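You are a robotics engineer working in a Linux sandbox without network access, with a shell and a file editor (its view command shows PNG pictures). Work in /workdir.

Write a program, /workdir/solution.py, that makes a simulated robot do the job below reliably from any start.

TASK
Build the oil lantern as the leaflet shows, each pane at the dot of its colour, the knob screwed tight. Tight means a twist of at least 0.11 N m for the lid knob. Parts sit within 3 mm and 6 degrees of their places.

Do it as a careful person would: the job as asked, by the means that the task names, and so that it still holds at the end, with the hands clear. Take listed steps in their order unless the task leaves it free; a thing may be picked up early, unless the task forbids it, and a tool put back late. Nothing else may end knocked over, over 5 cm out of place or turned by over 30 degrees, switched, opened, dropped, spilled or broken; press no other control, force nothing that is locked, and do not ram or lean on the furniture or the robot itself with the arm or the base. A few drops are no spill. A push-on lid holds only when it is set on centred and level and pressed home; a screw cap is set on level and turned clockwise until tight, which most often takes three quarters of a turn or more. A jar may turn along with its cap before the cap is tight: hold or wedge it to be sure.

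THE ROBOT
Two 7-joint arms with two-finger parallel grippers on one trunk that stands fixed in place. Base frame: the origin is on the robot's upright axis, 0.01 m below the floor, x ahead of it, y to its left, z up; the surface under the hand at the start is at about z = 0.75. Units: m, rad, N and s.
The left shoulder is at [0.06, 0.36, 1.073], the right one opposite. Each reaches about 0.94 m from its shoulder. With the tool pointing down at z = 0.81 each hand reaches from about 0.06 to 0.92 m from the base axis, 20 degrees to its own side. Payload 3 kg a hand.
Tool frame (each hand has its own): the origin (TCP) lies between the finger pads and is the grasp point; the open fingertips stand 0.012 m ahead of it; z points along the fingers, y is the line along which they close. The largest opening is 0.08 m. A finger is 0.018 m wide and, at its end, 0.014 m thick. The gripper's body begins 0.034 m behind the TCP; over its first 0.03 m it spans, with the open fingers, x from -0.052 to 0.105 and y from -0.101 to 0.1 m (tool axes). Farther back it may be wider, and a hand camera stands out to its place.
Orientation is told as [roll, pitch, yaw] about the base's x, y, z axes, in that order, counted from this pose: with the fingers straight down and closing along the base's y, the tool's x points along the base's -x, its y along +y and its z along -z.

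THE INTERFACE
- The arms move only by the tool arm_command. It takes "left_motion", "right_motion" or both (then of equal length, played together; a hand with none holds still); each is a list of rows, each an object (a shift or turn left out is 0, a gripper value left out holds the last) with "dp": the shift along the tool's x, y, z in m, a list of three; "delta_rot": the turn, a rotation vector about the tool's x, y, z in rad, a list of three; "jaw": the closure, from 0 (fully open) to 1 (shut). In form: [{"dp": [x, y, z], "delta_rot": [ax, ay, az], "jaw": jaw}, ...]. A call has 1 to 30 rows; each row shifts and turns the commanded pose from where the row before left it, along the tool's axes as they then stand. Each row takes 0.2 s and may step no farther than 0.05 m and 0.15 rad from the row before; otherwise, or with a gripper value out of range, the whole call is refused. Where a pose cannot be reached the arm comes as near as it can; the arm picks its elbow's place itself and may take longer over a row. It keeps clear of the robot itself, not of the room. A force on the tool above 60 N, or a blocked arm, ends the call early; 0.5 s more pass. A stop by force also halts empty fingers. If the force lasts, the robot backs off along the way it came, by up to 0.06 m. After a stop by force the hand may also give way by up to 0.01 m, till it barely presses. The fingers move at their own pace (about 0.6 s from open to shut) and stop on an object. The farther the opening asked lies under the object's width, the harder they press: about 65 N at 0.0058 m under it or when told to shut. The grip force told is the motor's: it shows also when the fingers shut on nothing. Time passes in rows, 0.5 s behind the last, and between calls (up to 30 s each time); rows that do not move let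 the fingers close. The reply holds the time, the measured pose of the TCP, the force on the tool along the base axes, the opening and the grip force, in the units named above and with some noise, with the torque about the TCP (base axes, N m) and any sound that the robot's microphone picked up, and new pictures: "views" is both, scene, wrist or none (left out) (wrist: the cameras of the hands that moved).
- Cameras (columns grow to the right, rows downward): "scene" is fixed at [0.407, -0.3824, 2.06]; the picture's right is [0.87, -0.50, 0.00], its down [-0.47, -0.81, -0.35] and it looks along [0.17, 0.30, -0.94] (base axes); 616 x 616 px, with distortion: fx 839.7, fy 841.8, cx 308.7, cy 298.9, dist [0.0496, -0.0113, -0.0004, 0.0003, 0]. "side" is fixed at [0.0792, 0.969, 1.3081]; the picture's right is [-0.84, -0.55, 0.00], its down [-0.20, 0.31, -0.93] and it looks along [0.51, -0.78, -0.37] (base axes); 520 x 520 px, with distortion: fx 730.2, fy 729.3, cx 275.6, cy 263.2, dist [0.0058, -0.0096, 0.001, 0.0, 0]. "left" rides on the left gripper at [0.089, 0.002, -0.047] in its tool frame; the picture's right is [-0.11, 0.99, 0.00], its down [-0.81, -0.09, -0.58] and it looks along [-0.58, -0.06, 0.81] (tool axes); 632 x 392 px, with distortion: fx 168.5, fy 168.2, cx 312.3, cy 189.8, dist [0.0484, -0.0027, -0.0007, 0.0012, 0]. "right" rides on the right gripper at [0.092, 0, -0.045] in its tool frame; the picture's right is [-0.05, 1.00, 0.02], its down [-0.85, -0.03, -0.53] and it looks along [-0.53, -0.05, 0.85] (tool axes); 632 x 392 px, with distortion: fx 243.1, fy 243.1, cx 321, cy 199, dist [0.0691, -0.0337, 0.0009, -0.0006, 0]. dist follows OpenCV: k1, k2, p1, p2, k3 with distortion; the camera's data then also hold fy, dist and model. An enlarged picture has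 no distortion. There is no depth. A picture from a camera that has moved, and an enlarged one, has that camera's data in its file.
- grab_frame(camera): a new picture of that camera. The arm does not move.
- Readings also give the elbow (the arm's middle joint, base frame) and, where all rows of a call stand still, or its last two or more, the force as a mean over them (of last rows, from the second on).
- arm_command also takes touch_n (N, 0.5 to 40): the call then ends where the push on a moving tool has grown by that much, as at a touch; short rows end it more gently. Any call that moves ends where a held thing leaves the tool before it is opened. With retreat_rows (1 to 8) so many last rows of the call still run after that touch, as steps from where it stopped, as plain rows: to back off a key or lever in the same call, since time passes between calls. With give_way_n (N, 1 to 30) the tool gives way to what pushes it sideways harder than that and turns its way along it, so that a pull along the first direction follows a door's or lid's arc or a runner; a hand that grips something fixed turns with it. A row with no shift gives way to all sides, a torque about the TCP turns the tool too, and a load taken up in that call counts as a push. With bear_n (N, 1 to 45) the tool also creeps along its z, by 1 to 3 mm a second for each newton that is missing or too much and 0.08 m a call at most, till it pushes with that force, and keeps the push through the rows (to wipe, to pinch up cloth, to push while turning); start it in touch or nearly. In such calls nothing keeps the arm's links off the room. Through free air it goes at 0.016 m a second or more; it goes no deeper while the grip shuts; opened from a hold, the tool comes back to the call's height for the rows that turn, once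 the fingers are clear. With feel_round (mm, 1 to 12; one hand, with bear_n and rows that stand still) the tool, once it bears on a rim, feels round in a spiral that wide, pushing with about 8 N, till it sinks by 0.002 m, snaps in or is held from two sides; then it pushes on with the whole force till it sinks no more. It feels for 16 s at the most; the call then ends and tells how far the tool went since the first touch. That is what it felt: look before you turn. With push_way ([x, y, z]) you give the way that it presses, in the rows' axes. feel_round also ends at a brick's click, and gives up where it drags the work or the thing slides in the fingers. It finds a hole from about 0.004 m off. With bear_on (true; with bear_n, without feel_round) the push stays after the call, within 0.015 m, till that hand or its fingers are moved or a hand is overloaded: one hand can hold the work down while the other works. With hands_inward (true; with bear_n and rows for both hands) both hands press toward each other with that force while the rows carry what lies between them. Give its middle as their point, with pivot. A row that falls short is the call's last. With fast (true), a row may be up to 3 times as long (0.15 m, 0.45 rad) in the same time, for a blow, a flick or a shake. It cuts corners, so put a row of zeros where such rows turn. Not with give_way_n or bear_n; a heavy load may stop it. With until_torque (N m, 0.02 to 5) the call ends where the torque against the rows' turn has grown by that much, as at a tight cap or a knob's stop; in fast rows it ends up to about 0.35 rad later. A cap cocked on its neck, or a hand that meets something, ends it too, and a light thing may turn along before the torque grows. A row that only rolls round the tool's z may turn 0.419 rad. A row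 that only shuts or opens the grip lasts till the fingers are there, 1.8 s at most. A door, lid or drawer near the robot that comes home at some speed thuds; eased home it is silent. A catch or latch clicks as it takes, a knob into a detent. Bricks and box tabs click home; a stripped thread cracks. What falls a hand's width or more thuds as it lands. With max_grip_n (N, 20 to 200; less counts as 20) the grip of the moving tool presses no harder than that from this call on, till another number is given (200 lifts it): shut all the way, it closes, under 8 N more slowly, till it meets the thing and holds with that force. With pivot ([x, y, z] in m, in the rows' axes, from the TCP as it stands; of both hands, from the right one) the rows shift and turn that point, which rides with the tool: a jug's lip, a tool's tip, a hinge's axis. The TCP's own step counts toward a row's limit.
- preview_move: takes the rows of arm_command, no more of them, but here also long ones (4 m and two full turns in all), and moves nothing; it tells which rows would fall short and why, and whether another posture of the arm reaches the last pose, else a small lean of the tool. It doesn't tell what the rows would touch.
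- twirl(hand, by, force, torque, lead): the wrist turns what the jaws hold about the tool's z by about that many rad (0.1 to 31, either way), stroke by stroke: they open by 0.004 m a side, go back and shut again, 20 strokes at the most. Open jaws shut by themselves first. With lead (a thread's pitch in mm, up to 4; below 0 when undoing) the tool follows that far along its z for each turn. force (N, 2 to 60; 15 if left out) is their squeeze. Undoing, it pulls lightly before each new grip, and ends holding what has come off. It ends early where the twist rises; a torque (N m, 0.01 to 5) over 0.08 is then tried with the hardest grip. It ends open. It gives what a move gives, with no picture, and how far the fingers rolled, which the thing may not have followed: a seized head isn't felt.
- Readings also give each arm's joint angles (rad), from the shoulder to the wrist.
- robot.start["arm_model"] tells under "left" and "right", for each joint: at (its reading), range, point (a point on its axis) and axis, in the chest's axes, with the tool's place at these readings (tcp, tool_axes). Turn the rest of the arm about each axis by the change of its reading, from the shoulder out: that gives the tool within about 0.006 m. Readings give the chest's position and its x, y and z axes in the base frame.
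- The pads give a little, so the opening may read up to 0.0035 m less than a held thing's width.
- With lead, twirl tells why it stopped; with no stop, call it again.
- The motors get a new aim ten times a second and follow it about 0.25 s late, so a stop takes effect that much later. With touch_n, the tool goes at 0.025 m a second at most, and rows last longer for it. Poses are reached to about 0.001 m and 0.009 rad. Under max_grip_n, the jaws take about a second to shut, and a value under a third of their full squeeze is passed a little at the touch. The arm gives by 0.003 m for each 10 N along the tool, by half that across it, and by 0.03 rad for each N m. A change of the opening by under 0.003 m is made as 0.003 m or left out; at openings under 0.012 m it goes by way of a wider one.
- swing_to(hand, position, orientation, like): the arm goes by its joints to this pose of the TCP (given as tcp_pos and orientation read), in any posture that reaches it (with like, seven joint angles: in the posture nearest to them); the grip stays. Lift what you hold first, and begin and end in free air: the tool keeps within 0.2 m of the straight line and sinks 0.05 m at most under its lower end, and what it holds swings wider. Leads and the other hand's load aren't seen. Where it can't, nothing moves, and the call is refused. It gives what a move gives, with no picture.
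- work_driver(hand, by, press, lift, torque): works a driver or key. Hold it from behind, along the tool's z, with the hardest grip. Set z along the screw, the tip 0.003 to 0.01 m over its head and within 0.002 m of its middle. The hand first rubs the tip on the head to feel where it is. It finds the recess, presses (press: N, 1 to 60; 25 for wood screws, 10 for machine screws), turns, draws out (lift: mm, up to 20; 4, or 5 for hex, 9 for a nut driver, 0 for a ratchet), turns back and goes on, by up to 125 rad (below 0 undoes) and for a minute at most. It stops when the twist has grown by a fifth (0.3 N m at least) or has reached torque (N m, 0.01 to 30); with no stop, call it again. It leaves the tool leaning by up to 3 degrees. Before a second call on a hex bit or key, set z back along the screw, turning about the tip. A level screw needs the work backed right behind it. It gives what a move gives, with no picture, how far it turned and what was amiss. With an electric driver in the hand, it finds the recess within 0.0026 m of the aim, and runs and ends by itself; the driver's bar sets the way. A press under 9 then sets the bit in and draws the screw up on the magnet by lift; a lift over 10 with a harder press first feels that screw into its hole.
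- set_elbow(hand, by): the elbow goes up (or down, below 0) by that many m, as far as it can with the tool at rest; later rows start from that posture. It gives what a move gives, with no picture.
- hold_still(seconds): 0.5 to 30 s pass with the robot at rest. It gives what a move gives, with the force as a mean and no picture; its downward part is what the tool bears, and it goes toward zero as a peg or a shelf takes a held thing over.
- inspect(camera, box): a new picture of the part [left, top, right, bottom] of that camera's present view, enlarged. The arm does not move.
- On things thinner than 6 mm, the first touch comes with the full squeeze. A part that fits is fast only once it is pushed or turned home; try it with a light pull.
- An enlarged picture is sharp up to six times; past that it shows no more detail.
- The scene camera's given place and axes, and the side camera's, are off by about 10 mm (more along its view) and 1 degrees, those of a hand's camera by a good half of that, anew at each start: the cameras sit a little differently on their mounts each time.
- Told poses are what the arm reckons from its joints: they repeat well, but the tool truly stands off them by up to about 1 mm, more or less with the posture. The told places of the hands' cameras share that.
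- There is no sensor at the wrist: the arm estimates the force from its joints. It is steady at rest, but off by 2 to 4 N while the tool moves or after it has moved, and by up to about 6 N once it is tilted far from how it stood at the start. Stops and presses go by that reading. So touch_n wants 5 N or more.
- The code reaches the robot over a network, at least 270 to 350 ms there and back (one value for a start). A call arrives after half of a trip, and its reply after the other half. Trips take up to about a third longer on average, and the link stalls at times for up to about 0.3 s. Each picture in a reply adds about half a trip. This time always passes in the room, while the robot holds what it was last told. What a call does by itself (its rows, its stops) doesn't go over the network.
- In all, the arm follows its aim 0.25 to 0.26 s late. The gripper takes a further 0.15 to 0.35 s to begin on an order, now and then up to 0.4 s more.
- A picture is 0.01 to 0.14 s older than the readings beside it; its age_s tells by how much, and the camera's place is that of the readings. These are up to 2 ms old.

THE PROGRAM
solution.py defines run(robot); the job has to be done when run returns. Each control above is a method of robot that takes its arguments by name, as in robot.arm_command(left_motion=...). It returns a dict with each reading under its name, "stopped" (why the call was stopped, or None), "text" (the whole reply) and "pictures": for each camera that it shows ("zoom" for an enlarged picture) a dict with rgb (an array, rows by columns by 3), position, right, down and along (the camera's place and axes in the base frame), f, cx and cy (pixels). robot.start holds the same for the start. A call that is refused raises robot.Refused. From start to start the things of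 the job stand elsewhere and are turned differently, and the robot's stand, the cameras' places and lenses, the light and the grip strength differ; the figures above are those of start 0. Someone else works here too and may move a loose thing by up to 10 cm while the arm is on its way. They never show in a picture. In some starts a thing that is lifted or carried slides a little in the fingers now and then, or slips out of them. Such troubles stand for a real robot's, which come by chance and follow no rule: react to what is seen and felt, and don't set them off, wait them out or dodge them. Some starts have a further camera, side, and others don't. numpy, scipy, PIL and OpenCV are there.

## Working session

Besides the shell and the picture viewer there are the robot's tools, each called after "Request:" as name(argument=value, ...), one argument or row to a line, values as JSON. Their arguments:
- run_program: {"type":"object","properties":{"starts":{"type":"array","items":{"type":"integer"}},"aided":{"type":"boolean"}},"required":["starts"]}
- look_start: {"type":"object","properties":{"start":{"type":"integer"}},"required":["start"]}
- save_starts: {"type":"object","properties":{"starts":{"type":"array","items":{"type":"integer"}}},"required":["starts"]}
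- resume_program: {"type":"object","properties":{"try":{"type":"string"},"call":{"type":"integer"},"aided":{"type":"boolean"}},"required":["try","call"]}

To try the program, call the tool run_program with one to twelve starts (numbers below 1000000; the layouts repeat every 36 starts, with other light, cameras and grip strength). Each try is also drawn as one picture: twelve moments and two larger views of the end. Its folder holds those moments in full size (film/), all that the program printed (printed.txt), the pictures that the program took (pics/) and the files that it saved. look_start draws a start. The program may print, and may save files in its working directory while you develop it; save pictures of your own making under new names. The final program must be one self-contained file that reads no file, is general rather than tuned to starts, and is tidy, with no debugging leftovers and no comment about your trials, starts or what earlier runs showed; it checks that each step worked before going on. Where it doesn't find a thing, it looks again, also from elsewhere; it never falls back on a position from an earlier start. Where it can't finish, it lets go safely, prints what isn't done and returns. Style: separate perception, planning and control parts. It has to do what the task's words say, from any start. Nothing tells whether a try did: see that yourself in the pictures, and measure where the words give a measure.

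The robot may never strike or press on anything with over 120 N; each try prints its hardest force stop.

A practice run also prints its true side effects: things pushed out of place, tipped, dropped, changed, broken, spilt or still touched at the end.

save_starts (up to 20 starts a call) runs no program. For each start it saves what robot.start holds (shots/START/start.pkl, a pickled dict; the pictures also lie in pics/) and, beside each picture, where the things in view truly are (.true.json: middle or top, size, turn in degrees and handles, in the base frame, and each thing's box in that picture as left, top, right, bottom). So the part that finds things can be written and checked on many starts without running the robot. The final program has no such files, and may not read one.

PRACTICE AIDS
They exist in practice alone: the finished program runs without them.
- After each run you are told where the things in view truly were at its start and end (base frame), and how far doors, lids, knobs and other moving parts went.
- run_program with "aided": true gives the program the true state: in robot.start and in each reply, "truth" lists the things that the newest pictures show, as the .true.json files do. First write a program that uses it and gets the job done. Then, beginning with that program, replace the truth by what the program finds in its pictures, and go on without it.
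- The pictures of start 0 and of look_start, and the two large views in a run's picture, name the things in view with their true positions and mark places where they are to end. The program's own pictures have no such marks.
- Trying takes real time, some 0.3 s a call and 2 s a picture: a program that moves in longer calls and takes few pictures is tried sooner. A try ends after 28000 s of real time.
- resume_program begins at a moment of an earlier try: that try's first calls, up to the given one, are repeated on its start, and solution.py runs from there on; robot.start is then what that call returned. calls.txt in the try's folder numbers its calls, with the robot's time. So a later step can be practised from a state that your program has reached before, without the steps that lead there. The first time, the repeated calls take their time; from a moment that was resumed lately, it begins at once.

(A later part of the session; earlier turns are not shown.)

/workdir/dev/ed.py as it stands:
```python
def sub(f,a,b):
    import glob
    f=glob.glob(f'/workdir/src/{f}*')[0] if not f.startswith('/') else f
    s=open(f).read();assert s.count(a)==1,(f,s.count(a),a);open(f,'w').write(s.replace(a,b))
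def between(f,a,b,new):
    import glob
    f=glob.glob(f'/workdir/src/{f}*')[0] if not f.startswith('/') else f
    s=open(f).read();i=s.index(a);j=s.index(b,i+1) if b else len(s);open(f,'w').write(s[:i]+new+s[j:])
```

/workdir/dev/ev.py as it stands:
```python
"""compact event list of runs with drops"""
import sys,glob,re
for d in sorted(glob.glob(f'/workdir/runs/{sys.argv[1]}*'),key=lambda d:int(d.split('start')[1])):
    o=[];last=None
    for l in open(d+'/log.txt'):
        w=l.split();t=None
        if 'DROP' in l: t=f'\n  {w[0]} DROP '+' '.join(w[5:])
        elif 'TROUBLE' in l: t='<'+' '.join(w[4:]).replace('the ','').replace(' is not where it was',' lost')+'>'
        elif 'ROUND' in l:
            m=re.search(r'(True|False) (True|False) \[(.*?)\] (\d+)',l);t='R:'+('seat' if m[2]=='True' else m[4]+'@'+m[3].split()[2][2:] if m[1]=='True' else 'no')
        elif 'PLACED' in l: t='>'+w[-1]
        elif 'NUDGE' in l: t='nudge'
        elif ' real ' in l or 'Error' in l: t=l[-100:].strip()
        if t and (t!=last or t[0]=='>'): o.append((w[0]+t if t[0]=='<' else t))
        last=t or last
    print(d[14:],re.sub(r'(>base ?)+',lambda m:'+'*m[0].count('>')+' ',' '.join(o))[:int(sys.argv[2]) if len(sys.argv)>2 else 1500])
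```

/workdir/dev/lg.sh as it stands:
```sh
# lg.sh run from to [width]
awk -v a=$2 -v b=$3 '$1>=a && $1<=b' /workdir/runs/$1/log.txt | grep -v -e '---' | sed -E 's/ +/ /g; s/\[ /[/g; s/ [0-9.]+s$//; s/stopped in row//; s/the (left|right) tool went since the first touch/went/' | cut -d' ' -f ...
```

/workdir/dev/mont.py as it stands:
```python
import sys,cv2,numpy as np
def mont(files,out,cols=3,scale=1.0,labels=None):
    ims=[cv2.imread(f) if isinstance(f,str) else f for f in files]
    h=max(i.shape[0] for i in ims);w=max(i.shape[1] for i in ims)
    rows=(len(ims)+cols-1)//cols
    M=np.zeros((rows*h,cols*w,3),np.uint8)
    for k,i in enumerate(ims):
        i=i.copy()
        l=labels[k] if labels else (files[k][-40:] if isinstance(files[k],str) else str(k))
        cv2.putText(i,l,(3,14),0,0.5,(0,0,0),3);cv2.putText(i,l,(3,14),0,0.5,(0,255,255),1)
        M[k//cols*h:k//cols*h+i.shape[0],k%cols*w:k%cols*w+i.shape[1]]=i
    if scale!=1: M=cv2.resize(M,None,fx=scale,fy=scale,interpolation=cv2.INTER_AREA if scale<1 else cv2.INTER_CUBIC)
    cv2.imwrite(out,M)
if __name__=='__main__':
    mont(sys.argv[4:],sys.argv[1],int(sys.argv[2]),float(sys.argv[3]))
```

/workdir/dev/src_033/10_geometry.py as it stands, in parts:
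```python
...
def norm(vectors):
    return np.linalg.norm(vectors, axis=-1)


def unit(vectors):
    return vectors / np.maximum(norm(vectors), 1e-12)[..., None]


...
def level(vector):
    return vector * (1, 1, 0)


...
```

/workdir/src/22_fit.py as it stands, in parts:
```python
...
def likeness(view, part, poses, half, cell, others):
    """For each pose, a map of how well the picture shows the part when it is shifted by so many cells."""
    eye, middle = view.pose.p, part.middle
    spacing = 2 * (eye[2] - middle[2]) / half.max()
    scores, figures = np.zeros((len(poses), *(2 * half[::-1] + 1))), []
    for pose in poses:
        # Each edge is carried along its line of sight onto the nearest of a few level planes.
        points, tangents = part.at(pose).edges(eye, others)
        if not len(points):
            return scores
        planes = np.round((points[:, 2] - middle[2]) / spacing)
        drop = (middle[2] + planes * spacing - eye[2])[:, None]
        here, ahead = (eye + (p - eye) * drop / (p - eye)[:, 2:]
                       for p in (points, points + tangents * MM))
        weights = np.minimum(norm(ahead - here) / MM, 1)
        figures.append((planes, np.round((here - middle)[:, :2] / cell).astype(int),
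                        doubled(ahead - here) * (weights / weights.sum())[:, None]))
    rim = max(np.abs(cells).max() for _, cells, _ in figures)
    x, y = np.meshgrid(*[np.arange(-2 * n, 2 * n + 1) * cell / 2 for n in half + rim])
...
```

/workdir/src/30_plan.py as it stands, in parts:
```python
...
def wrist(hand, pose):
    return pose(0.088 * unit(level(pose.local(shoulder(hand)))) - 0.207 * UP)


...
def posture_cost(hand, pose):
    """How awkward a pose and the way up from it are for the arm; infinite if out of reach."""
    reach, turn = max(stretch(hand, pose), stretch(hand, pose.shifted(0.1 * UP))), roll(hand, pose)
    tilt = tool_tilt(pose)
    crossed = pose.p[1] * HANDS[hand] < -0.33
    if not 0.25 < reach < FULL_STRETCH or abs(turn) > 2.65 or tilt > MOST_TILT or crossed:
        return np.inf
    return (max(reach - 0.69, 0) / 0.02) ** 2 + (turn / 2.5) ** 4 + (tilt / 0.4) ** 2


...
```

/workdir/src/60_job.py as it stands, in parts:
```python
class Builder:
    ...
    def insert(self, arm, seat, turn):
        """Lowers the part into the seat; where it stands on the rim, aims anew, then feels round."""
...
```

Request:
resume_program(
  try="033_start40",
  call=371,
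  aided=true,
)

```text
start 40: the program ran to its end; ended at 1279 s after 367 calls; force stops 0; side effects: none; picture: runs/042_start40/film.png
truly, at the start (base frame, m): grooved post middle [0.64, 0.15, 0.798], turned -158.0 degrees; grooved post middle [0.63, 0.102, 0.798], turned -31.0 degrees; grooved post middle [0.686, 0.141, 0.798], turned 62.0 degrees; grooved post middle [0.676, 0.093, 0.798], turned 169.0 degrees; grooved post middle [0.732, 0.132, 0.798], turned -171.0 degrees; grooved post middle [0.722, 0.084, 0.798], turned 84.0 degrees; red pane middle [0.623, -0.267, 0.783], turned -127.0 degrees; orange pane middle [0.569, -0.227, 0.783], turned -127.0 degrees; yellow pane middle [0.516, -0.187, 0.783], turned 53.0 degrees; green pane middle [0.542, -0.207, 0.783], turned -127.0 degrees; blue pane middle [0.596, -0.247, 0.783], turned -127.0 degrees; purple pane middle [0.65, -0.287, 0.783], turned 53.0 degrees; drip dish middle [0.801, 0.047, 0.746], turned -101.0 degrees; candle cup middle [0.685, 0.204, 0.75], turned 24.0 degrees; votive candle middle [0.8, -0.356, 0.755], turned 47.0 degrees; lantern crown middle [0.497, -0.344, 0.744], turned -115.0 degrees
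truly, at the end (base frame, m): grooved post middle [0.693, -0.11, 0.795], turned -34.0 degrees; grooved post middle [0.697, -0.052, 0.795], turned 26.0 degrees; grooved post middle [0.628, -0.12, 0.764], turned 108.0 degrees; grooved post middle [0.65, -0.02, 0.795], turned -153.0 degrees; grooved post middle [0.598, -0.045, 0.795], turned 146.0 degrees; grooved post middle [0.641, -0.135, 0.795], turned 26.0 degrees; red pane middle [0.623, -0.267, 0.783], turned -127.0 degrees; orange pane middle [0.569, -0.227, 0.783], turned -127.0 degrees; yellow pane middle [0.516, -0.187, 0.783], turned 53.0 degrees; green pane middle [0.542, -0.207, 0.783], turned -127.0 degrees; blue pane middle [0.596, -0.247, 0.783], turned -127.0 degrees; purple pane middle [0.65, -0.287, 0.783], turned 53.0 degrees; drip dish middle [0.646, -0.077, 0.757], turned 120.0 degrees; candle cup middle [0.647, -0.076, 0.765], turned -26.0 degrees; votive candle middle [0.648, -0.076, 0.774], turned 146.0 degrees; lantern crown middle [0.497, -0.344, 0.744], turned -115.0 degrees
```

```bash
cd /workdir/dev; for r in 040 041 042; do python ev.py $r 900; done
```

```text
040_start75 634<left hand falls short> 654<post lost> R:11@758 >rack 699<post cannot be set in as it is held> >rack 766<post does not go in> >rack 806<right hand met something below it> >rack 880<post does not go in> >rack 906<left hand met something below it> >rack 938<right hand met something below it> >rack 968<right hand met something below it> >rack 997<left hand met something below it> 997  2197 real 1111 cpu 114
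041_start77 >table 176<left hand falls short>
042_start40 R:no 378<post lost> 431<post is not to be seen> 738  1276 real 549 cpu 148
```

```bash
cd /workdir/dev && cat ../runs/041_start77/printed.txt | tr -s ' ' | tail -5; ls ../runs/041_start77; f(){ sh lg.sh $1 $2 $3 ${4:-150} | grep -v -e settle -e elbow -e side -e reached; echo; }; f 041_start77 160 210 260 | grep -v '#'; tail -3 ../runs/041_start77/calls.txt | cut -c1-200; f 042_start40 371 378 250; f 040_start75 629 654 240 | grep -v "post rack 0"
```

```text
calls.txt
film
film.png
joints.txt
log.txt
ov
pics
printed.txt
snap
solution.py
166 454 ! right [0.421, -0.201, 0.7434] [0.3, -0.6, 0.4] 0.0543  6 (right hand): touch
166 454 touched [1.3 -0.8 2.3] [-0.1 0.2 0.1]
172 460 PLACED dish [-0.3 -0.4 -0. ] table
172 460 PLAN dish left cost 7.0 w52.1 tilt 45 roll -1.1 at [0.42 -0.2 0.747] -> table
175 492 ! left [0.3666, 0.083, 0.9433] [0.0, 1.3, 0.2] 0.0686 left hand out of reach, approached as far as the arm can: row 25 (row 25: the arm would meet the robot's body; short by 0.021 m and 0.105
176 495 TROUBLE advance the left hand falls short
176 495 PLAN dish right cost 7.0 w52.1 tilt 45 roll 0.6 at [0.42 -0.2 0.747] -> table
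188 545 ! right [0.4196, -0.199, 0.7458] [-1.0, -2.8, 1.4] 0.0684  15 (right hand): touch
189 546 shut dish 51.8
199 566 ! right [0.4792, 0.0023, 0.7621] [1.3, 0.9, 3.0] 0.0543  7 (right hand): touch
199 566 touched [-0.9 -0.5 1.4] [-0.2 0. 0.1]

204 572.6 s arm_command
205 572.9 s inspect
206 574.4 s inspect
372 711 ! left [0.5531, -0.0731, 1.0314] [0.2, 0.7, -0.9] 0.08 heard: thud
378 724 ROUND post False False [0.664 0.085 0.893] 2 [0.07, 0.06, 0.03, 0.02, 0.13, 0.12, 0.02, 0.13, 0.1, 0.12, 0.17, 0.13, 0.11, 0.07]
378 724 TROUBLE recover the post is not where it was

629 0 PLAN post left cost 8.4 w18.2 tilt 45 roll -1.4 at [0.489 -0.196 0.744] -> post rack
633 1411 ! left [0.3737, 0.0691, 0.9413] [-1.6, -0.9, -1.6] 0.0286 left hand out of reach, approached as far as the arm can: row 26 (row 26: the arm would meet the robot's body; short by 0.01 m and 0.052
634 1414 TROUBLE advance the left hand falls short
634 1414 PLAN post left cost 10.7 w18.2 tilt 45 roll -1.4 at [0.489 -0.196 0.744] -> post rack
637 1441 #220 see post 0.69 d[0.7 -1.4 -0.1] r[-0. -0. -0.4] true[-0.1 -0.8 -0.1]
639 1447 #221 see post 0.72 d[-0.6 0. -0.2] r[-0. -0. -0.] true[-0.7 -0.7 -0.2]
641 1452 ! left [0.4387, -0.1972, 0.7508] [-0.1, -1.3, -1.4] 0.0286  15 (left hand): touch
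642 1454 shut post 17.0
649 1468 #223 held post 0.62 d[0.1 -0.1 0.1] r[-0.2 0.2 0.3] true[0.7 -1. 1.8]
652 1474 #225 held post 0.68 d[0.1 -0.1 0.2] r[-0.1 0.1 0.1] true[1.3 -1. 1.8]
654 1479 ! left [0.7081, 0.2366, 0.812] [-1.6, -1.3, -0.5] 0.0  9 (left hand): the held thing left the tool; the commanded pose is now the measured one
654 1479 TROUBLE touch the post is not where it was
```

```bash
cd /workdir/runs && ls 042_start40/film | head -4; sed -n '369,374p' 042_start40/calls.txt; sed -n '371,373p' 034_start40/calls.txt; python ../dev/mont.py ../view/a.png 3 0.7 042_start40/ov/{144,145,146}.jpg
```

```text
00_699s.png
01_747s.png
02_791s.png
03_824s.png
369 697.9 s arm_command
370 699.4 s arm_command
371 704.2 s arm_command
372 710.7 s arm_command
373 714.2 s arm_command
374 714.5 s inspect
371 701.7 s arm_command
372 708.2 s arm_command
373 708.5 s inspect
```

View /workdir/view/a.png

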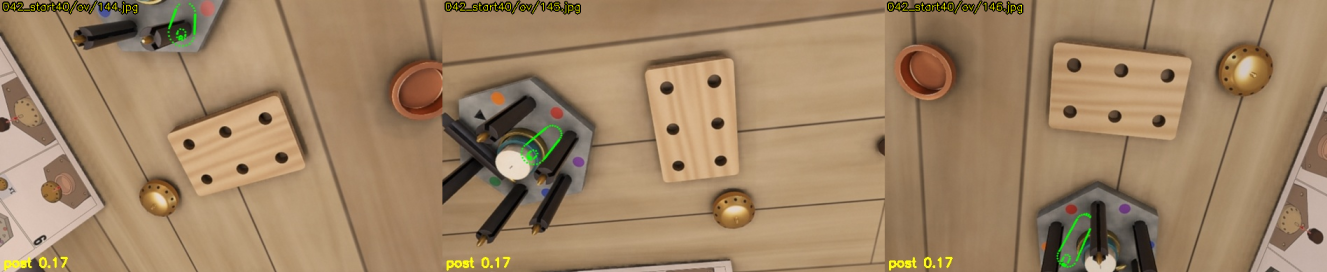

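```bash
cd /workdir/dev && python - <<'E'
from ed import *
sub('22',"""        if not len(points):
            return scores
""","""        if not len(points) or unit(eye - points)[:, 2].min() < 0.3:
            return scores
""")
sub('30',"""    return (max(reach - 0.69, 0) / 0.02) ** 2 + (turn / 2.5) ** 4 + (tilt / 0.4) ** 2
""","""    cramped = max(0.33 - norm(level(wrist(hand, pose))), 0)
    return (max(reach - 0.69, cramped) / 0.02) ** 2 + (turn / 2.5) ** 4 + (tilt / 0.4) ** 2
""")
E
timeout 570 python plansim.py '033*' '036*' 2>&1 | cut -c1-200
cat > /workdir/solution.py <<'E'
import sys; sys.path.insert(0,'/workdir/dev')
import drop
def run(robot): drop.run(robot)
E
```

```text
033_start36 yel:R3 pur:R4 blu:R14/23e>rack blu:R3 red:R18/38e>rack gre:R24/15e 6
033_start37 yel:R3 blu:R3 ora:R9e>rack 9
033_start40 4
033_start47 kno:L3/15>able dis:R6 yel:R3 blu:L3 gre:R4/15* pur:R5/15 bow:L3 lid:L2/15 12
033_start54 kno:L5/23>able cup:L3/23 blu:R3* 10
033_start55 pos:L2/15 pos:R2/15 gre:L3 5
036_start73 ora:R8e>rack 5
036_start74 kno:L2>able 19
036_start75 cup:R2/15 can:L2/15 3
036_start77 kno:L0>able 14
036_start79 yel:R3 cro:R3 bow:L2/15 5
036_start80 kno:L1>able pur:R3 blu:L3* gre:L4 12
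```

Request:
run_program(
  starts=[76,81,82,84,85,86],
  aided=true,
)

```text
start 76: the program ran to its end; ended at 2060 s after 960 calls; force stops 0; side effects: none; picture: runs/043_start76/film.png
truly, at the start (base frame, m): grooved post middle [0.64, 0.15, 0.798], turned -158.0 degrees; grooved post middle [0.63, 0.102, 0.798], turned -31.0 degrees; grooved post middle [0.686, 0.141, 0.798], turned 62.0 degrees; grooved post middle [0.676, 0.093, 0.798], turned 169.0 degrees; grooved post middle [0.732, 0.132, 0.798], turned -171.0 degrees; grooved post middle [0.722, 0.084, 0.798], turned 84.0 degrees; red pane middle [0.623, -0.267, 0.783], turned -127.0 degrees; orange pane middle [0.569, -0.227, 0.783], turned -127.0 degrees; yellow pane middle [0.516, -0.187, 0.783], turned 53.0 degrees; green pane middle [0.542, -0.207, 0.783], turned -127.0 degrees; blue pane middle [0.596, -0.247, 0.783], turned -127.0 degrees; purple pane middle [0.65, -0.287, 0.783], turned 53.0 degrees; drip dish middle [0.801, 0.047, 0.746], turned -101.0 degrees; candle cup middle [0.685, 0.204, 0.75], turned 24.0 degrees; votive candle middle [0.8, -0.356, 0.755], turned 47.0 degrees; lantern crown middle [0.497, -0.344, 0.744], turned -115.0 degrees
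truly, at the end (base frame, m): grooved post middle [0.693, -0.11, 0.795], turned -154.0 degrees; grooved post middle [0.697, -0.052, 0.795], turned 26.0 degrees; grooved post middle [0.65, -0.019, 0.795], turned -34.0 degrees; grooved post middle [0.598, -0.044, 0.795], turned 146.0 degrees; grooved post middle [0.641, -0.135, 0.795], turned 146.0 degrees; grooved post middle [0.593, -0.103, 0.795], turned 85.0 degrees; red pane middle [0.624, -0.032, 0.794], turned -155.0 degrees; orange pane middle [0.595, -0.073, 0.794], turned -95.0 degrees; yellow pane middle [0.616, -0.119, 0.794], turned -34.0 degrees; green pane middle [0.667, -0.123, 0.794], turned -155.0 degrees; blue pane middle [0.695, -0.081, 0.794], turned -94.0 degrees; purple pane middle [0.674, -0.036, 0.794], turned -35.0 degrees; drip dish middle [0.645, -0.077, 0.757], turned -152.0 degrees; candle cup middle [0.645, -0.077, 0.765], turned 79.0 degrees; votive candle middle [0.644, -0.077, 0.774], turned 7.0 degrees; lantern crown middle [0.645, -0.077, 0.84], turned -94.0 degrees

start 81: the program ran to its end; ended at 1354 s after 621 calls; force stops 0; side effects: none; picture: runs/043_start81/film.png
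truly, at the start (base frame, m): grooved post middle [0.706, -0.321, 0.793], turned -13.0 degrees; grooved post middle [0.704, -0.273, 0.793], turned 107.0 degrees; grooved post middle [0.66, -0.323, 0.793], turned 175.0 degrees; grooved post middle [0.658, -0.275, 0.793], turned 123.0 degrees; grooved post middle [0.613, -0.325, 0.793], turned -122.0 degrees; grooved post middle [0.611, -0.276, 0.793], turned 117.0 degrees; red pane middle [0.638, 0.046, 0.777], turned -99.0 degrees; orange pane middle [0.472, 0.074, 0.777], turned -99.0 degrees; yellow pane middle [0.505, 0.069, 0.777], turned -99.0 degrees; green pane middle [0.605, 0.052, 0.777], turned 81.0 degrees; blue pane middle [0.538, 0.063, 0.777], turned -99.0 degrees; purple pane middle [0.572, 0.058, 0.777], turned 81.0 degrees; drip dish middle [0.733, -0.48, 0.74], turned -74.0 degrees; candle cup middle [0.361, 0.053, 0.744], turned 157.0 degrees; votive candle middle [0.694, 0.086, 0.749], turned -111.0 degrees; lantern crown middle [0.515, -0.425, 0.738], turned -114.0 degrees
truly, at the end (base frame, m): grooved post middle [0.652, -0.089, 0.789], turned -176.0 degrees; grooved post middle [0.601, -0.194, 0.789], turned 123.0 degrees; grooved post middle [0.678, -0.265, 0.763], turned -152.0 degrees; grooved post middle [0.657, -0.284, 0.794], turned 124.0 degrees; grooved post middle [0.659, -0.189, 0.789], turned -57.0 degrees; grooved post middle [0.684, -0.138, 0.789], turned 123.0 degrees; red pane middle [0.638, 0.046, 0.777], turned -99.0 degrees; orange pane middle [0.472, 0.074, 0.777], turned -99.0 degrees; yellow pane middle [0.505, 0.069, 0.777], turned -99.0 degrees; green pane middle [0.605, 0.052, 0.777], turned 81.0 degrees; blue pane middle [0.538, 0.063, 0.777], turned -99.0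 degrees; purple pane middle [0.572, 0.058, 0.777], turned 81.0 degrees; drip dish middle [0.627, -0.142, 0.752], turned -41.0 degrees; candle cup middle [0.627, -0.141, 0.759], turned 131.0 degrees; votive candle middle [0.626, -0.141, 0.768], turned -48.0 degrees; lantern crown middle [0.515, -0.425, 0.738], turned -114.0 degrees

start 82: the program ran to its end; ended at 2210 s after 929 calls; force stops 0; side effects: ol red was dropped, not set down; picture: runs/043_start82/film.png
truly, at the start (base frame, m): grooved post middle [0.761, -0.154, 0.799], turned 140.0 degrees; grooved post middle [0.754, -0.103, 0.799], turned -66.0 degrees; grooved post middle [0.711, -0.161, 0.799], turned 165.0 degrees; grooved post middle [0.705, -0.109, 0.799], turned 27.0 degrees; grooved post middle [0.662, -0.167, 0.799], turned 113.0 degrees; grooved post middle [0.655, -0.115, 0.799], turned 145.0 degrees; red pane middle [0.641, 0.215, 0.782], turned -94.0 degrees; orange pane middle [0.749, 0.207, 0.782], turned -94.0 degrees; yellow pane middle [0.677, 0.212, 0.782], turned -94.0 degrees; green pane middle [0.713, 0.21, 0.782], turned -94.0 degrees; blue pane middle [0.569, 0.22, 0.782], turned -94.0 degrees; purple pane middle [0.605, 0.217, 0.782], turned -94.0 degrees; drip dish middle [0.468, 0.371, 0.743], turned -167.0 degrees; candle cup middle [0.492, 0.252, 0.747], turned 172.0 degrees; votive candle middle [0.582, 0.377, 0.752], turned -7.0 degrees; lantern crown middle [0.413, -0.214, 0.74], turned 133.0 degrees
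truly, at the end (base frame, m): grooved post middle [0.645, 0.09, 0.795], turned -146.0 degrees; grooved post middle [0.597, -0.006, 0.795], turned -146.0 degrees; grooved post middle [0.7, 0.063, 0.795], turned 154.0 degrees; grooved post middle [0.704, 0.0, 0.795], turned -27.0 degrees; grooved post middle [0.652, -0.034, 0.795], turned 33.0 degrees; grooved post middle [0.757, 0.037, 0.744], turned -176.0 degrees; red pane middle [0.641, 0.212, 0.782], turned -94.0 degrees; orange pane middle [0.749, 0.207, 0.782], turned -94.0 degrees; yellow pane middle [0.679, 0.212, 0.782], turned -94.0 degrees; green pane middle [0.713, 0.21, 0.782], turned -94.0 degrees; blue pane middle [0.571, 0.22, 0.782], turned -94.0 degrees; purple pane middle [0.605, 0.217, 0.782], turned -94.0 degrees; drip dish middle [0.648, 0.029, 0.755], turned -178.0 degrees; candle cup middle [0.648, 0.03, 0.763], turned 115.0 degrees; votive candle middle [0.647, 0.03, 0.772], turned -16.0 degrees; lantern crown middle [0.413, -0.214, 0.74], turned 133.0 degrees

start 84: the program ran to its end; ended at 1788 s after 804 calls; force stops 0; side effects: none; picture: runs/043_start84/film.png
truly, at the start (base frame, m): grooved post middle [0.785, -0.265, 0.797], turned 75.0 degrees; grooved post middle [0.789, -0.212, 0.797], turned -67.0 degrees; grooved post middle [0.734, -0.262, 0.797], turned 38.0 degrees; grooved post middle [0.738, -0.209, 0.797], turned -78.0 degrees; grooved post middle [0.683, -0.258, 0.797], turned -122.0 degrees; grooved post middle [0.687, -0.205, 0.797], turned 167.0 degrees; red pane middle [0.607, 0.087, 0.78], turned 117.0 degrees; orange pane middle [0.574, 0.07, 0.78], turned -63.0 degrees; yellow pane middle [0.64, 0.104, 0.78], turned -63.0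 degrees; green pane middle [0.672, 0.121, 0.78], turned 117.0 degrees; blue pane middle [0.509, 0.036, 0.78], turned -63.0 degrees; purple pane middle [0.542, 0.053, 0.78], turned -63.0 degrees; drip dish middle [0.521, 0.167, 0.74], turned 99.0 degrees; candle cup middle [0.866, 0.304, 0.744], turned -21.0 degrees; votive candle middle [0.812, -0.406, 0.75], turned 27.0 degrees; lantern crown middle [0.523, -0.267, 0.737], turned -178.0 degrees
truly, at the end (base frame, m): grooved post middle [0.734, -0.103, 0.793], turned 179.0 degrees; grooved post middle [0.641, -0.047, 0.793], turned 180.0 degrees; grooved post middle [0.673, 0.008, 0.793], turned 120.0 degrees; grooved post middle [0.671, -0.102, 0.793], turned -1.0 degrees; grooved post middle [0.767, -0.048, 0.793], turned -121.0 degrees; grooved post middle [0.736, 0.007, 0.793], turned 180.0 degrees; red pane middle [0.657, -0.02, 0.792], turned 59.0 degrees; orange pane middle [0.584, -0.009, 0.733], turned -55.0 degrees; yellow pane middle [0.665, 0.061, 0.772], turned -63.0 degrees; green pane middle [0.751, -0.077, 0.792], turned 59.0 degrees; blue pane middle [0.752, -0.02, 0.792], turned -61.0 degrees; purple pane middle [0.541, 0.053, 0.78], turned -62.0 degrees; drip dish middle [0.704, -0.048, 0.752], turned 96.0 degrees; candle cup middle [0.704, -0.048, 0.76], turned 23.0 degrees; votive candle middle [0.704, -0.048, 0.77], turned -139.0 degrees; lantern crown middle [0.523, -0.267, 0.737], turned -178.0 degrees

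start 85: the program ran to its end; ended at 2187 s after 1085 calls; force stops 0; side effects: none; picture: runs/043_start85/film.png
truly, at the start (base frame, m): grooved post middle [0.553, -0.156, 0.812], turned 94.0 degrees; grooved post middle [0.555, -0.207, 0.812], turned 36.0 degrees; grooved post middle [0.602, -0.154, 0.812], turned 57.0 degrees; grooved post middle [0.604, -0.206, 0.812], turned 28.0 degrees; grooved post middle [0.651, -0.153, 0.812], turned -13.0 degrees; grooved post middle [0.653, -0.204, 0.812], turned 21.0 degrees; red pane middle [0.587, 0.19, 0.795], turned 80.0 degrees; orange pane middle [0.552, 0.197, 0.795], turned 80.0 degrees; yellow pane middle [0.691, 0.171, 0.795], turned 80.0 degrees; green pane middle [0.656, 0.178, 0.795], turned -100.0 degrees; blue pane middle [0.621, 0.184, 0.795], turned 80.0 degrees; purple pane middle [0.726, 0.165, 0.795], turned -100.0 degrees; drip dish middle [0.796, -0.367, 0.757], turned 96.0 degrees; candle cup middle [0.722, 0.285, 0.761], turned -32.0 degrees; votive candle middle [0.569, 0.307, 0.766], turned 124.0 degrees; lantern crown middle [0.454, -0.331, 0.754], turned -162.0 degrees
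truly, at the end (base frame, m): grooved post middle [0.693, -0.03, 0.808], turned -9.0 degrees; grooved post middle [0.671, 0.027, 0.808], turned 50.0 degrees; grooved post middle [0.655, -0.077, 0.808], turned 51.0 degrees; grooved post middle [0.612, 0.037, 0.808], turned -129.0 degrees; grooved post middle [0.595, -0.067, 0.808], turned -8.0 degrees; grooved post middle [0.573, -0.01, 0.808], turned -70.0 degrees; red pane middle [0.593, 0.014, 0.807], turned 51.0 degrees; orange pane middle [0.588, 0.117, 0.75], turned 57.0 degrees; yellow pane middle [0.625, -0.072, 0.807], turned 171.0 degrees; green pane middle [0.674, -0.054, 0.807], turned -129.0 degrees; blue pane middle [0.682, -0.002, 0.807], turned 111.0 degrees; purple pane middle [0.688, 0.072, 0.76], turned 75.0 degrees; drip dish middle [0.633, -0.02, 0.769], turned -49.0 degrees; candle cup middle [0.633, -0.02, 0.776], turned -26.0 degrees; votive candle middle [0.633, -0.02, 0.786], turned 130.0 degrees; lantern crown middle [0.633, -0.02, 0.856], turned 171.0 degrees

start 86: the program ran to its end; ended at 2732 s after 1215 calls; force stops 0; side effects: none; picture: runs/043_start86/film.png
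truly, at the start (base frame, m): grooved post middle [0.619, 0.062, 0.8], turned 105.0 degrees; grooved post middle [0.603, 0.015, 0.8], turned 91.0 degrees; grooved post middle [0.663, 0.047, 0.8], turned -106.0 degrees; grooved post middle [0.648, 0.001, 0.8], turned -131.0 degrees; grooved post middle [0.708, 0.032, 0.8], turned 73.0 degrees; grooved post middle [0.692, -0.014, 0.8], turned 44.0 degrees; red pane middle [0.583, -0.318, 0.784], turned -92.0 degrees; orange pane middle [0.616, -0.319, 0.784], turned 88.0 degrees; yellow pane middle [0.549, -0.316, 0.784], turned 88.0 degrees; green pane middle [0.65, -0.32, 0.784], turned -92.0 degrees; blue pane middle [0.684, -0.322, 0.784], turned 88.0 degrees; purple pane middle [0.717, -0.323, 0.784], turned 88.0 degrees; drip dish middle [0.822, -0.095, 0.748], turned 142.0 degrees; candle cup middle [0.501, -0.158, 0.751], turned 109.0 degrees; votive candle middle [0.858, 0.113, 0.757], turned -70.0 degrees; lantern crown middle [0.548, -0.476, 0.745], turned -68.0 degrees
truly, at the end (base frame, m): grooved post middle [0.661, -0.181, 0.796], turned 60.0 degrees; grooved post middle [0.748, -0.231, 0.796], turned -180.0 degrees; grooved post middle [0.69, -0.231, 0.796], turned 120.0 degrees; grooved post middle [0.69, -0.131, 0.796], turned 120.0 degrees; grooved post middle [0.748, -0.131, 0.796], turned 60.0 degrees; grooved post middle [0.777, -0.181, 0.796], turned 0.0 degrees; red pane middle [0.676, -0.155, 0.795], turned -120.0 degrees; orange pane middle [0.676, -0.206, 0.795], turned 120.0 degrees; yellow pane middle [0.719, -0.231, 0.795], turned -180.0 degrees; green pane middle [0.763, -0.207, 0.795], turned -120.0 degrees; blue pane middle [0.763, -0.155, 0.795], turned -60.0 degrees; purple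 pane middle [0.719, -0.131, 0.795], turned 0.0 degrees; drip dish middle [0.719, -0.181, 0.759], turned 83.0 degrees; candle cup middle [0.719, -0.18, 0.766], turned -27.0 degrees; votive candle middle [0.719, -0.18, 0.775], turned -85.0 degrees; lantern crown middle [0.719, -0.181, 0.842], turned 120.0 degrees
```

```bash
cd /workdir/dev; python ev.py 043 1300
```

```text
043_start76 
  107 DROP dish row 9 R:0@739 + >dish 
  181 DROP candle row 6 R:0@739 >cup ++ 
  288 DROP post row -5 R:seat 
  312 DROP post row -5 R:seat +++ 
  410 DROP post row -4 R:seat + 
  451 DROP purple pane row 4 R:70@74 >table >rack 
  522 DROP yellow pane row -2 R:seat +++ 
  610 DROP blue pane row 6 R:90@74 ++ 675<no hand can bring next part to its place> nudge R:90@74 >table 721<blue pane lost> R:90@74 >table >rack + 
  834 DROP crown row 0 R:0@739 + >crown >bowl >lid 960  2059 real 1900 cpu 206
043_start81 
  107 DROP dish row 7 R:0@733 + >dish >cup 
  218 DROP post row 0 R:seat 
  239 DROP post row 8 R:no 245<post lost> R:90@742 >table >rack ++ 
  388 DROP post row 6 R:90@762 ++ 461<post lost> R:no 474<post lost> R:no 500<post lost> 534<post is not to be seen> 534<FAILED ['post']> R:no 542<post lost> 567<post is not to be seen> 620<FAILED ['post']> ValueError: list.remove(x): x not in list 621  1354 real 1208 cpu 253
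043_start82 
  107 DROP knob row 0 R:0@735 >table + >dish >cup 
  231 DROP post row 8 R:90@745 
  258 DROP post row 5 R:90@766 >table 358<post does not go in> 452<post lost> R:90@745 ++ >table 569<right hand falls short> >table >rack ++ 
  694 DROP post row 2 R:90@765 >table >rack + 790<no hand can bring next part to its place> 790<no hand gets at fallen post> 790<no hand can bring next part to its place> 790<no hand gets at fallen post> 790<no hand can bring next part to its place> 790<no hand gets at fallen post> 790<no hand can bring next part to its place> 790<no hand gets at fallen post> 790<FAILED ['post']> 
  803 DROP blue pane row -6 R:seat 
  819 DROP red pane row 2 R:seat 
  835 DROP yellow pane row -5 R:no 841<yellow pane lost> 841<FAILED ['yellow pane']> R:no 847<yellow pane lost> 875<yellow pane is not to be seen> 927<FAILED ['yellow pane']> ValueError: list.remove(x): x not in list 929  2210 real 2273 cpu 513
043_start84 
  110 DROP dish row 6 R:180@748 150<dish lost> R:0@732 + >dish >cup + 
  290 DROP post row -6 R:seat ++ 
  360 DROP post row 0 R:seat 
  379 DROP post row -2 R:seat ++++ 514<grip missed orange pane> + 
  555 DROP purple pane row -5 R:seat 576<orange pane lost> R:90@734 + 
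  634 DROP yellow pane row -4 R:no 640<yellow pane lost> 680<yellow pane is not to be seen> 716<FAILED ['yellow pane']> R:no 725<yellow pane lost> 750<yellow pane is not to be seen> 802<FAILED ['yellow pane']> ValueError: list.remove(x): x not in list 804  1788 real 1697 cpu 412
043_start85 103<dish cannot be set in as it is held> 
  104 DROP dish row 0 R:0@749 + >dish >cup ++ 
  300 DROP post row -6 R:seat 
  322 DROP post row -2 R:seat + 
  365 DROP post row 4 R:no 371<post lost> R:106@781 >table >rack +++ 
  536 DROP orange pane row 9 R:no 549<orange pane lost> R:90@75 + 
  610 DROP blue pane row -1 R:seat + 
  650 DROP purple pane row 8 R:89@76 ++ 718<no hand can bring next part to its place> 718<no hand gets at fallen purple pane> 718<no hand can bring next part to its place> 718<no hand gets at fallen purple pane> 718<no hand can bring next part to its place> 718<no hand gets at fallen purple pane> 718<no hand can bring next part to its place> 718<no hand gets at fallen purple pane> 718<FAILED ['purple pane']> 718<no hand can bring next part to its place> 718<no hand gets at fallen orange pane> 718<no hand can bring next part to its place> 718<no hand gets at fallen orange pane> 718<no hand can bring next part to its place> 718<no hand gets at fallen orange pane> 718<no hand can bring next part to its place> 718<no hand gets at fallen orange pane> 718<FAILED ['orange pane']> 
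  730 DROP crown row 3 R:0@749 + 
  781 DROP bowl row -2 R:0@749 >crown >bowl 855<base lost> >table R:no 876<base lost> 928<base is not to be seen> 998<FAILED ['base']> R:no 1004<base los
043_start86 + 
  133 DROP cup row -5 R:0@74 >dish >cup 
  213 DROP post row 6 R:90@749 >table >rack 
  293 DROP post row 4 R:90@749 >rack +++ 
  428 DROP post row 6 R:90@749 >table 491<post lost> R:seat +++ 
  599 DROP yellow pane row -4 R:seat 
  615 DROP red pane row 10 R:no 621<red pane lost> R:75@745 >table 698<pane rack lost> R:0@74 + 
  749 DROP purple pane row 0 R:31@763 >rack 810<grip missed blue pane> + 843<blue pane lost> R:no 849<blue pane lost> R:90@742 870<no hand can bring next part to its place> + 894<no hand can bring next part to its place> + >rack +++ 
  1041 DROP bowl row 3 R:0@74 >crown >bowl 
  1123 DROP knob row 2 R:0@74 1147<knob lost> R:0@74 1204<knob does not go in> 1215<knob lost> 1215<FAILED ['knob']> 1215  2731 real 2853 cpu 484
```

```bash
cd /workdir/dev && cat > f.sh <<'E'
sh /workdir/dev/lg.sh $1 $2 $3 ${4:-125} | grep -v -e settle -e elbow -e ' side ' -e reached | sed -E 's/^([0-9]+) [0-9]+/\1/'; echo
E
sh f.sh 043_start85 92 104; sh f.sh 043_start85 850 856; sh f.sh 043_start84 505 516; sh f.sh 043_start86 802 811; sh f.sh 043_start86 1136 1175
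```

```text
 96 219 #44 see dish 0.88 d[0.4 -1.9 -0.3] r[0. 0. 0.] true[0.1 -0.4 -0.8]
 99 228 #45 see dish 0.84 d[0.4 -0.3 -0.9] r[0. 0. 0.] true[0.5 -0.7 -1.7]
102 shut dish 51.4
103 TROUBLE put the dish cannot be set in as it is held
104 TROUBLE x DROP dish row 0

851 shut knob 22.1
854 #298 see base 0.21 d[0.2 0. 0. ] r[0. -0. -0.5]
855 #299 see base 0.23 d[0. 0. 0.1] r[0. -0. -0.5]
855 TROUBLE put the base is not where it was

505 #187 see pane rack 0.63 d[-0. 0.4 -0.1] r[-0. 0. 0.]
506 #188 see orange pane 0.54 d[-0.4 -0.1 -0. ] r[-0.1 0.1 -0.1] true[-12.2 84.5 46.5]
508 #189 see orange pane 0.47 d[2.3 -4.7 0. ] r[-0. 0.1 -0.2] true[-9.8 79.8 46.5]
514 TROUBLE shut the grip missed the orange pane
514 PLAN blue pane left cost 2.3 w2.8 tilt 0 roll 0.3 at [0.509 0.037 0.737] -> base
516 #190 see pane rack 0.56 d[-0.3 -0.4 0. ] r[0. -0. 0.]

803 #279 see pane rack 0.53 d[1.1 0.1 -0. ] r[0. 0. 0.1]
804 #280 see blue pane 0.49 d[0.3 0.1 0. ] r[0. 0.5 -0.3] true[193.7 -7.1 41.6]
806 #281 see blue pane 0.53 d[0.4 0.5 0.1] r[-0.2 0.4 -0.1] true[194.4 -6.5 41.7]
810 TROUBLE shut the grip missed the blue pane
810 PLAN orange pane right cost 2.4 w2.8 tilt 0 roll 0.7 at [0.616 -0.32 0.745] -> base

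1141 ROUND knob True False [0.474 0.15 0.74 ] 0 [0.64, 0.92, 0.36, 0.32, 0.39, 0.28, 0.22, 0.28, 0.17, 0.32, 0.95, 0.72]
1141 PLAN knob right cost 0.3 w22.8 tilt 0 roll -0.7 at [0.474 0.15 0.74 ] -> lid
1145 #394 see knob 0.81 d[0.2 -1.9 -0.1] r[0. -0. 0.]
1147 #395 see knob 0.41 d[-0.3 -2.3 0.1] r[0. -0. 0.]
1147 TROUBLE advance the knob is not where it was
1165 ROUND knob True False [0.474 0.15 0.74 ] 0 [0.62, 0.9, 0.33, 0.35, 0.32, 0.33, 0.35, 0.23, 0.28, 0.07, 0.17, 0.11, 
1165 PLAN knob right cost 0.4 w22.8 tilt 0 roll 0.9 at [0.474 0.15 0.74 ] -> lid
1170 #399 see knob 0.67 d[1.9 -0.7 -0. ] r[0. 0. 0.]
1172 #400 see knob 0.46 d[3.3 -2.3 -0.1] r[-0. 0. 0.]
1175 shut knob 21.8
```

```bash
cd /workdir/runs && python ../dev/mont.py ../view/a.png 4 0.6 043_start85/ov/298.jpg 043_start84/ov/{188,189}.jpg 043_start86/ov/{280,281,394,395,400}.jpg; grep -h -e "PLAN dish" 043_start85/log.txt | head -1;  grep -e "DROP" -e PLAN -e TROUBLE 043_start84/log.txt | awk '$1>440 && $1<510' | cut -c1-110
```

```text
 91   203 PLAN dish right cost 1.8 w52.1 tilt 0 roll -2.3 at [ 0.796 -0.366  0.749] -> base 0.3s
443  1010 PLAN post right cost 0.9 w18.4 tilt 0 roll 1.0 at [ 0.79  -0.213  0.753] -> base 0.1s
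473  1064 PLAN green pane right cost 1.9 w2.8 tilt 0 roll 0.6 at [0.672 0.121 0.738] -> base 0.6s
498  1112 PLAN orange pane left cost 2.2 w2.8 tilt 0 roll 0.2 at [0.575 0.07  0.738] -> base 0.5s
503  1128 PLAN orange pane left cost 2.2 w2.8 tilt 0 roll 0.2 at [0.572 0.075 0.737] -> base 0.1s
```

View /workdir/view/a.png

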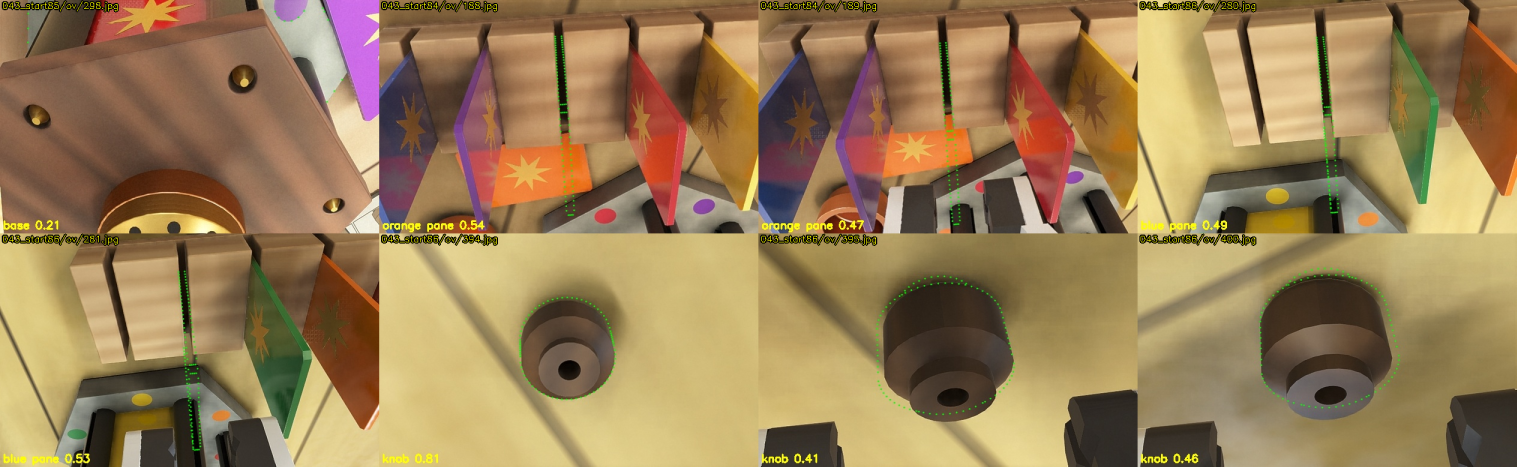

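```bash
cd /workdir/runs && sh ../dev/f.sh 043_start84 498 503; for a in "82 841" "81 474" "84 640" "85 662"; do set -- $a; grep -E "^ ?$2 " 043_start$1/log.txt | grep -e side -e ROUND | tail -2 | cut -c1-250; done; grep -E "side orange" 043_start85/log.txt | tail -1 | cut -c1-100;  sh ../dev/f.sh 043_start82 300 358 | grep -e held -e touched -e PLAN -e shut -e "see post 0"| head -14
```

```text
498 #184 see green pane 0.78 d[0.5 -0.3 0. ] r[0.1 0.1 -0.4] true[0.2 0.1 0.2]
498 PLACED green pane [0.5 -0.3 0. ] base
498 PLAN orange pane left cost 2.2 w2.8 tilt 0 roll 0.2 at [0.575 0.07 0.738] -> base
502 #185 see pane rack 0.63 d[-0.6 0.9 -0.2] r[-0. 0. 0.]
503 #186 see orange pane 0.59 d[-2.3 4.7 -0. ] r[0. -0. 0.2] true[-11.8 84.1 46.6]
503 PLAN orange pane left cost 2.2 w2.8 tilt 0 roll 0.2 at [0.572 0.075 0.737] -> base

841  1987   #290 side yellow pane 0.29 d[-0.3 -0.3 -0.3] r[-0.2  0.7  0.1] true[-0.1  0.6 -1. ] 29.2s
841  1987 ROUND yellow pane False False [0.678 0.213 0.805] 0 [0.17, 0.17, 0.17, 0.29, 0.09, 0.04, 0.15, 0.13] 29s
474  1059   #178 side post 0.39 d[0.1 1.5 1.3] r[ 0.3 -0.2 -0. ] true[ 0.8 -0.6 -5.3] 18.6s
474  1059 ROUND post False False [ 0.657 -0.274  0.752] 0 [0.04, 0.06, 0.23, 0.02, 0.35, 0.1, 0.21, 0.2, 0.07, 0.13, 0.09, 0.17, 0.09, 0.17, 0.14, 0.09, 0.39, 0.23] 19s
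640  1429   #230 side yellow pane 0.11 d[ 0.5 -1.1  0.2] r[-1.3  0.6  0.5] true[ 9.1 61.9  7.8] 29.6s
640  1429 ROUND yellow pane False False [0.639 0.106 0.803] 0 [0.04, 0.09, 0.03, 0.05, 0.04, 0.02, 0.04, 0.11, 0.01, 0.06, 0.04, 0.02, 0.03, 0.02, 0.11] 30s
572  1231   #209 side orange pane 0.83 d[0.2 0.  0.7] r[-0.8  0.2  0.2] true[ 0.2 -0.7  0.5] 3.0s
304 #105 see post 0.39 d[-0.4 -0.2 0. ] r[-0. -0. -0.2] true[0.1 -0.2 0.5]
306 #106 see post 0.52 d[-0.3 0.9 0. ] r[-0. -0. -0.] true[-0.1 0.8 0.5]
311 shut post 17.5
317 #108 held post 0.33 d[15. 11. -5.8] r[5.9 -8.5 0.4] true[7.2 7.5 -4.9]
320 #110 held post 0.51 d[0.1 -0.1 0. ] r[-0.2 -0.1 0.2] true[7.2 6.7 -7.4]
322 touched [0.2 -0.3 9.3] [0.1 0.2 -0.4]
325 #112 held post 0.48 d[0. -0. 0.] r[-0.1 -0. 0.1] true[6.7 7.6 -7.5]
327 touched [-0.2 0.7 9.1] [0.1 0.1 -0.2]
330 #114 held post 0.48 d[-0. -0. -0.] r[-0. 0. 0.] true[6.4 6.6 -6.6]
332 touched [-0.3 0.4 8.7] [0. 0.1 -0.1]
335 #116 held post 0.47 d[0. -0.1 -0. ] r[-0. 0. -0.] true[7.1 6.7 -7.4]
337 touched [-0.4 1.3 8.8] [-0.1 0.1 -0.1]
341 #118 held post 0.48 d[0.1 -0.1 -0. ] r[-0.1 -0.1 0.1] true[6.1 6.8 -7.4]
344 touched [0.5 -0.2 8.6] [-0. 0.2 -0.3]
```

```bash
cd /workdir/runs && python ../dev/mont.py ../view/a.png 3 0.62 043_start82/ov/{288,289,290}.jpg 043_start84/ov/{228,229,230}.jpg 043_start81/ov/178.jpg 043_start82/ov/{108,110}.jpg; grep -E "(see|held) (green|orange) pane" 043_start84/log.txt | head -4 | cut -c1-60
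```

```text
476  1074   #177 see green pane 0.86 d[-0.1 -0.1 -0. ] r[-0.
478  1078   #178 see green pane 0.81 d[ 0.6 -0.7 -0. ] r[-0.
485  1089   #180 held green pane 0.70 d[ 0.7 -0.1 -0. ] r[-0
488  1093   #182 held green pane 0.70 d[0.2 0.4 0. ] r[ 0.1 
```

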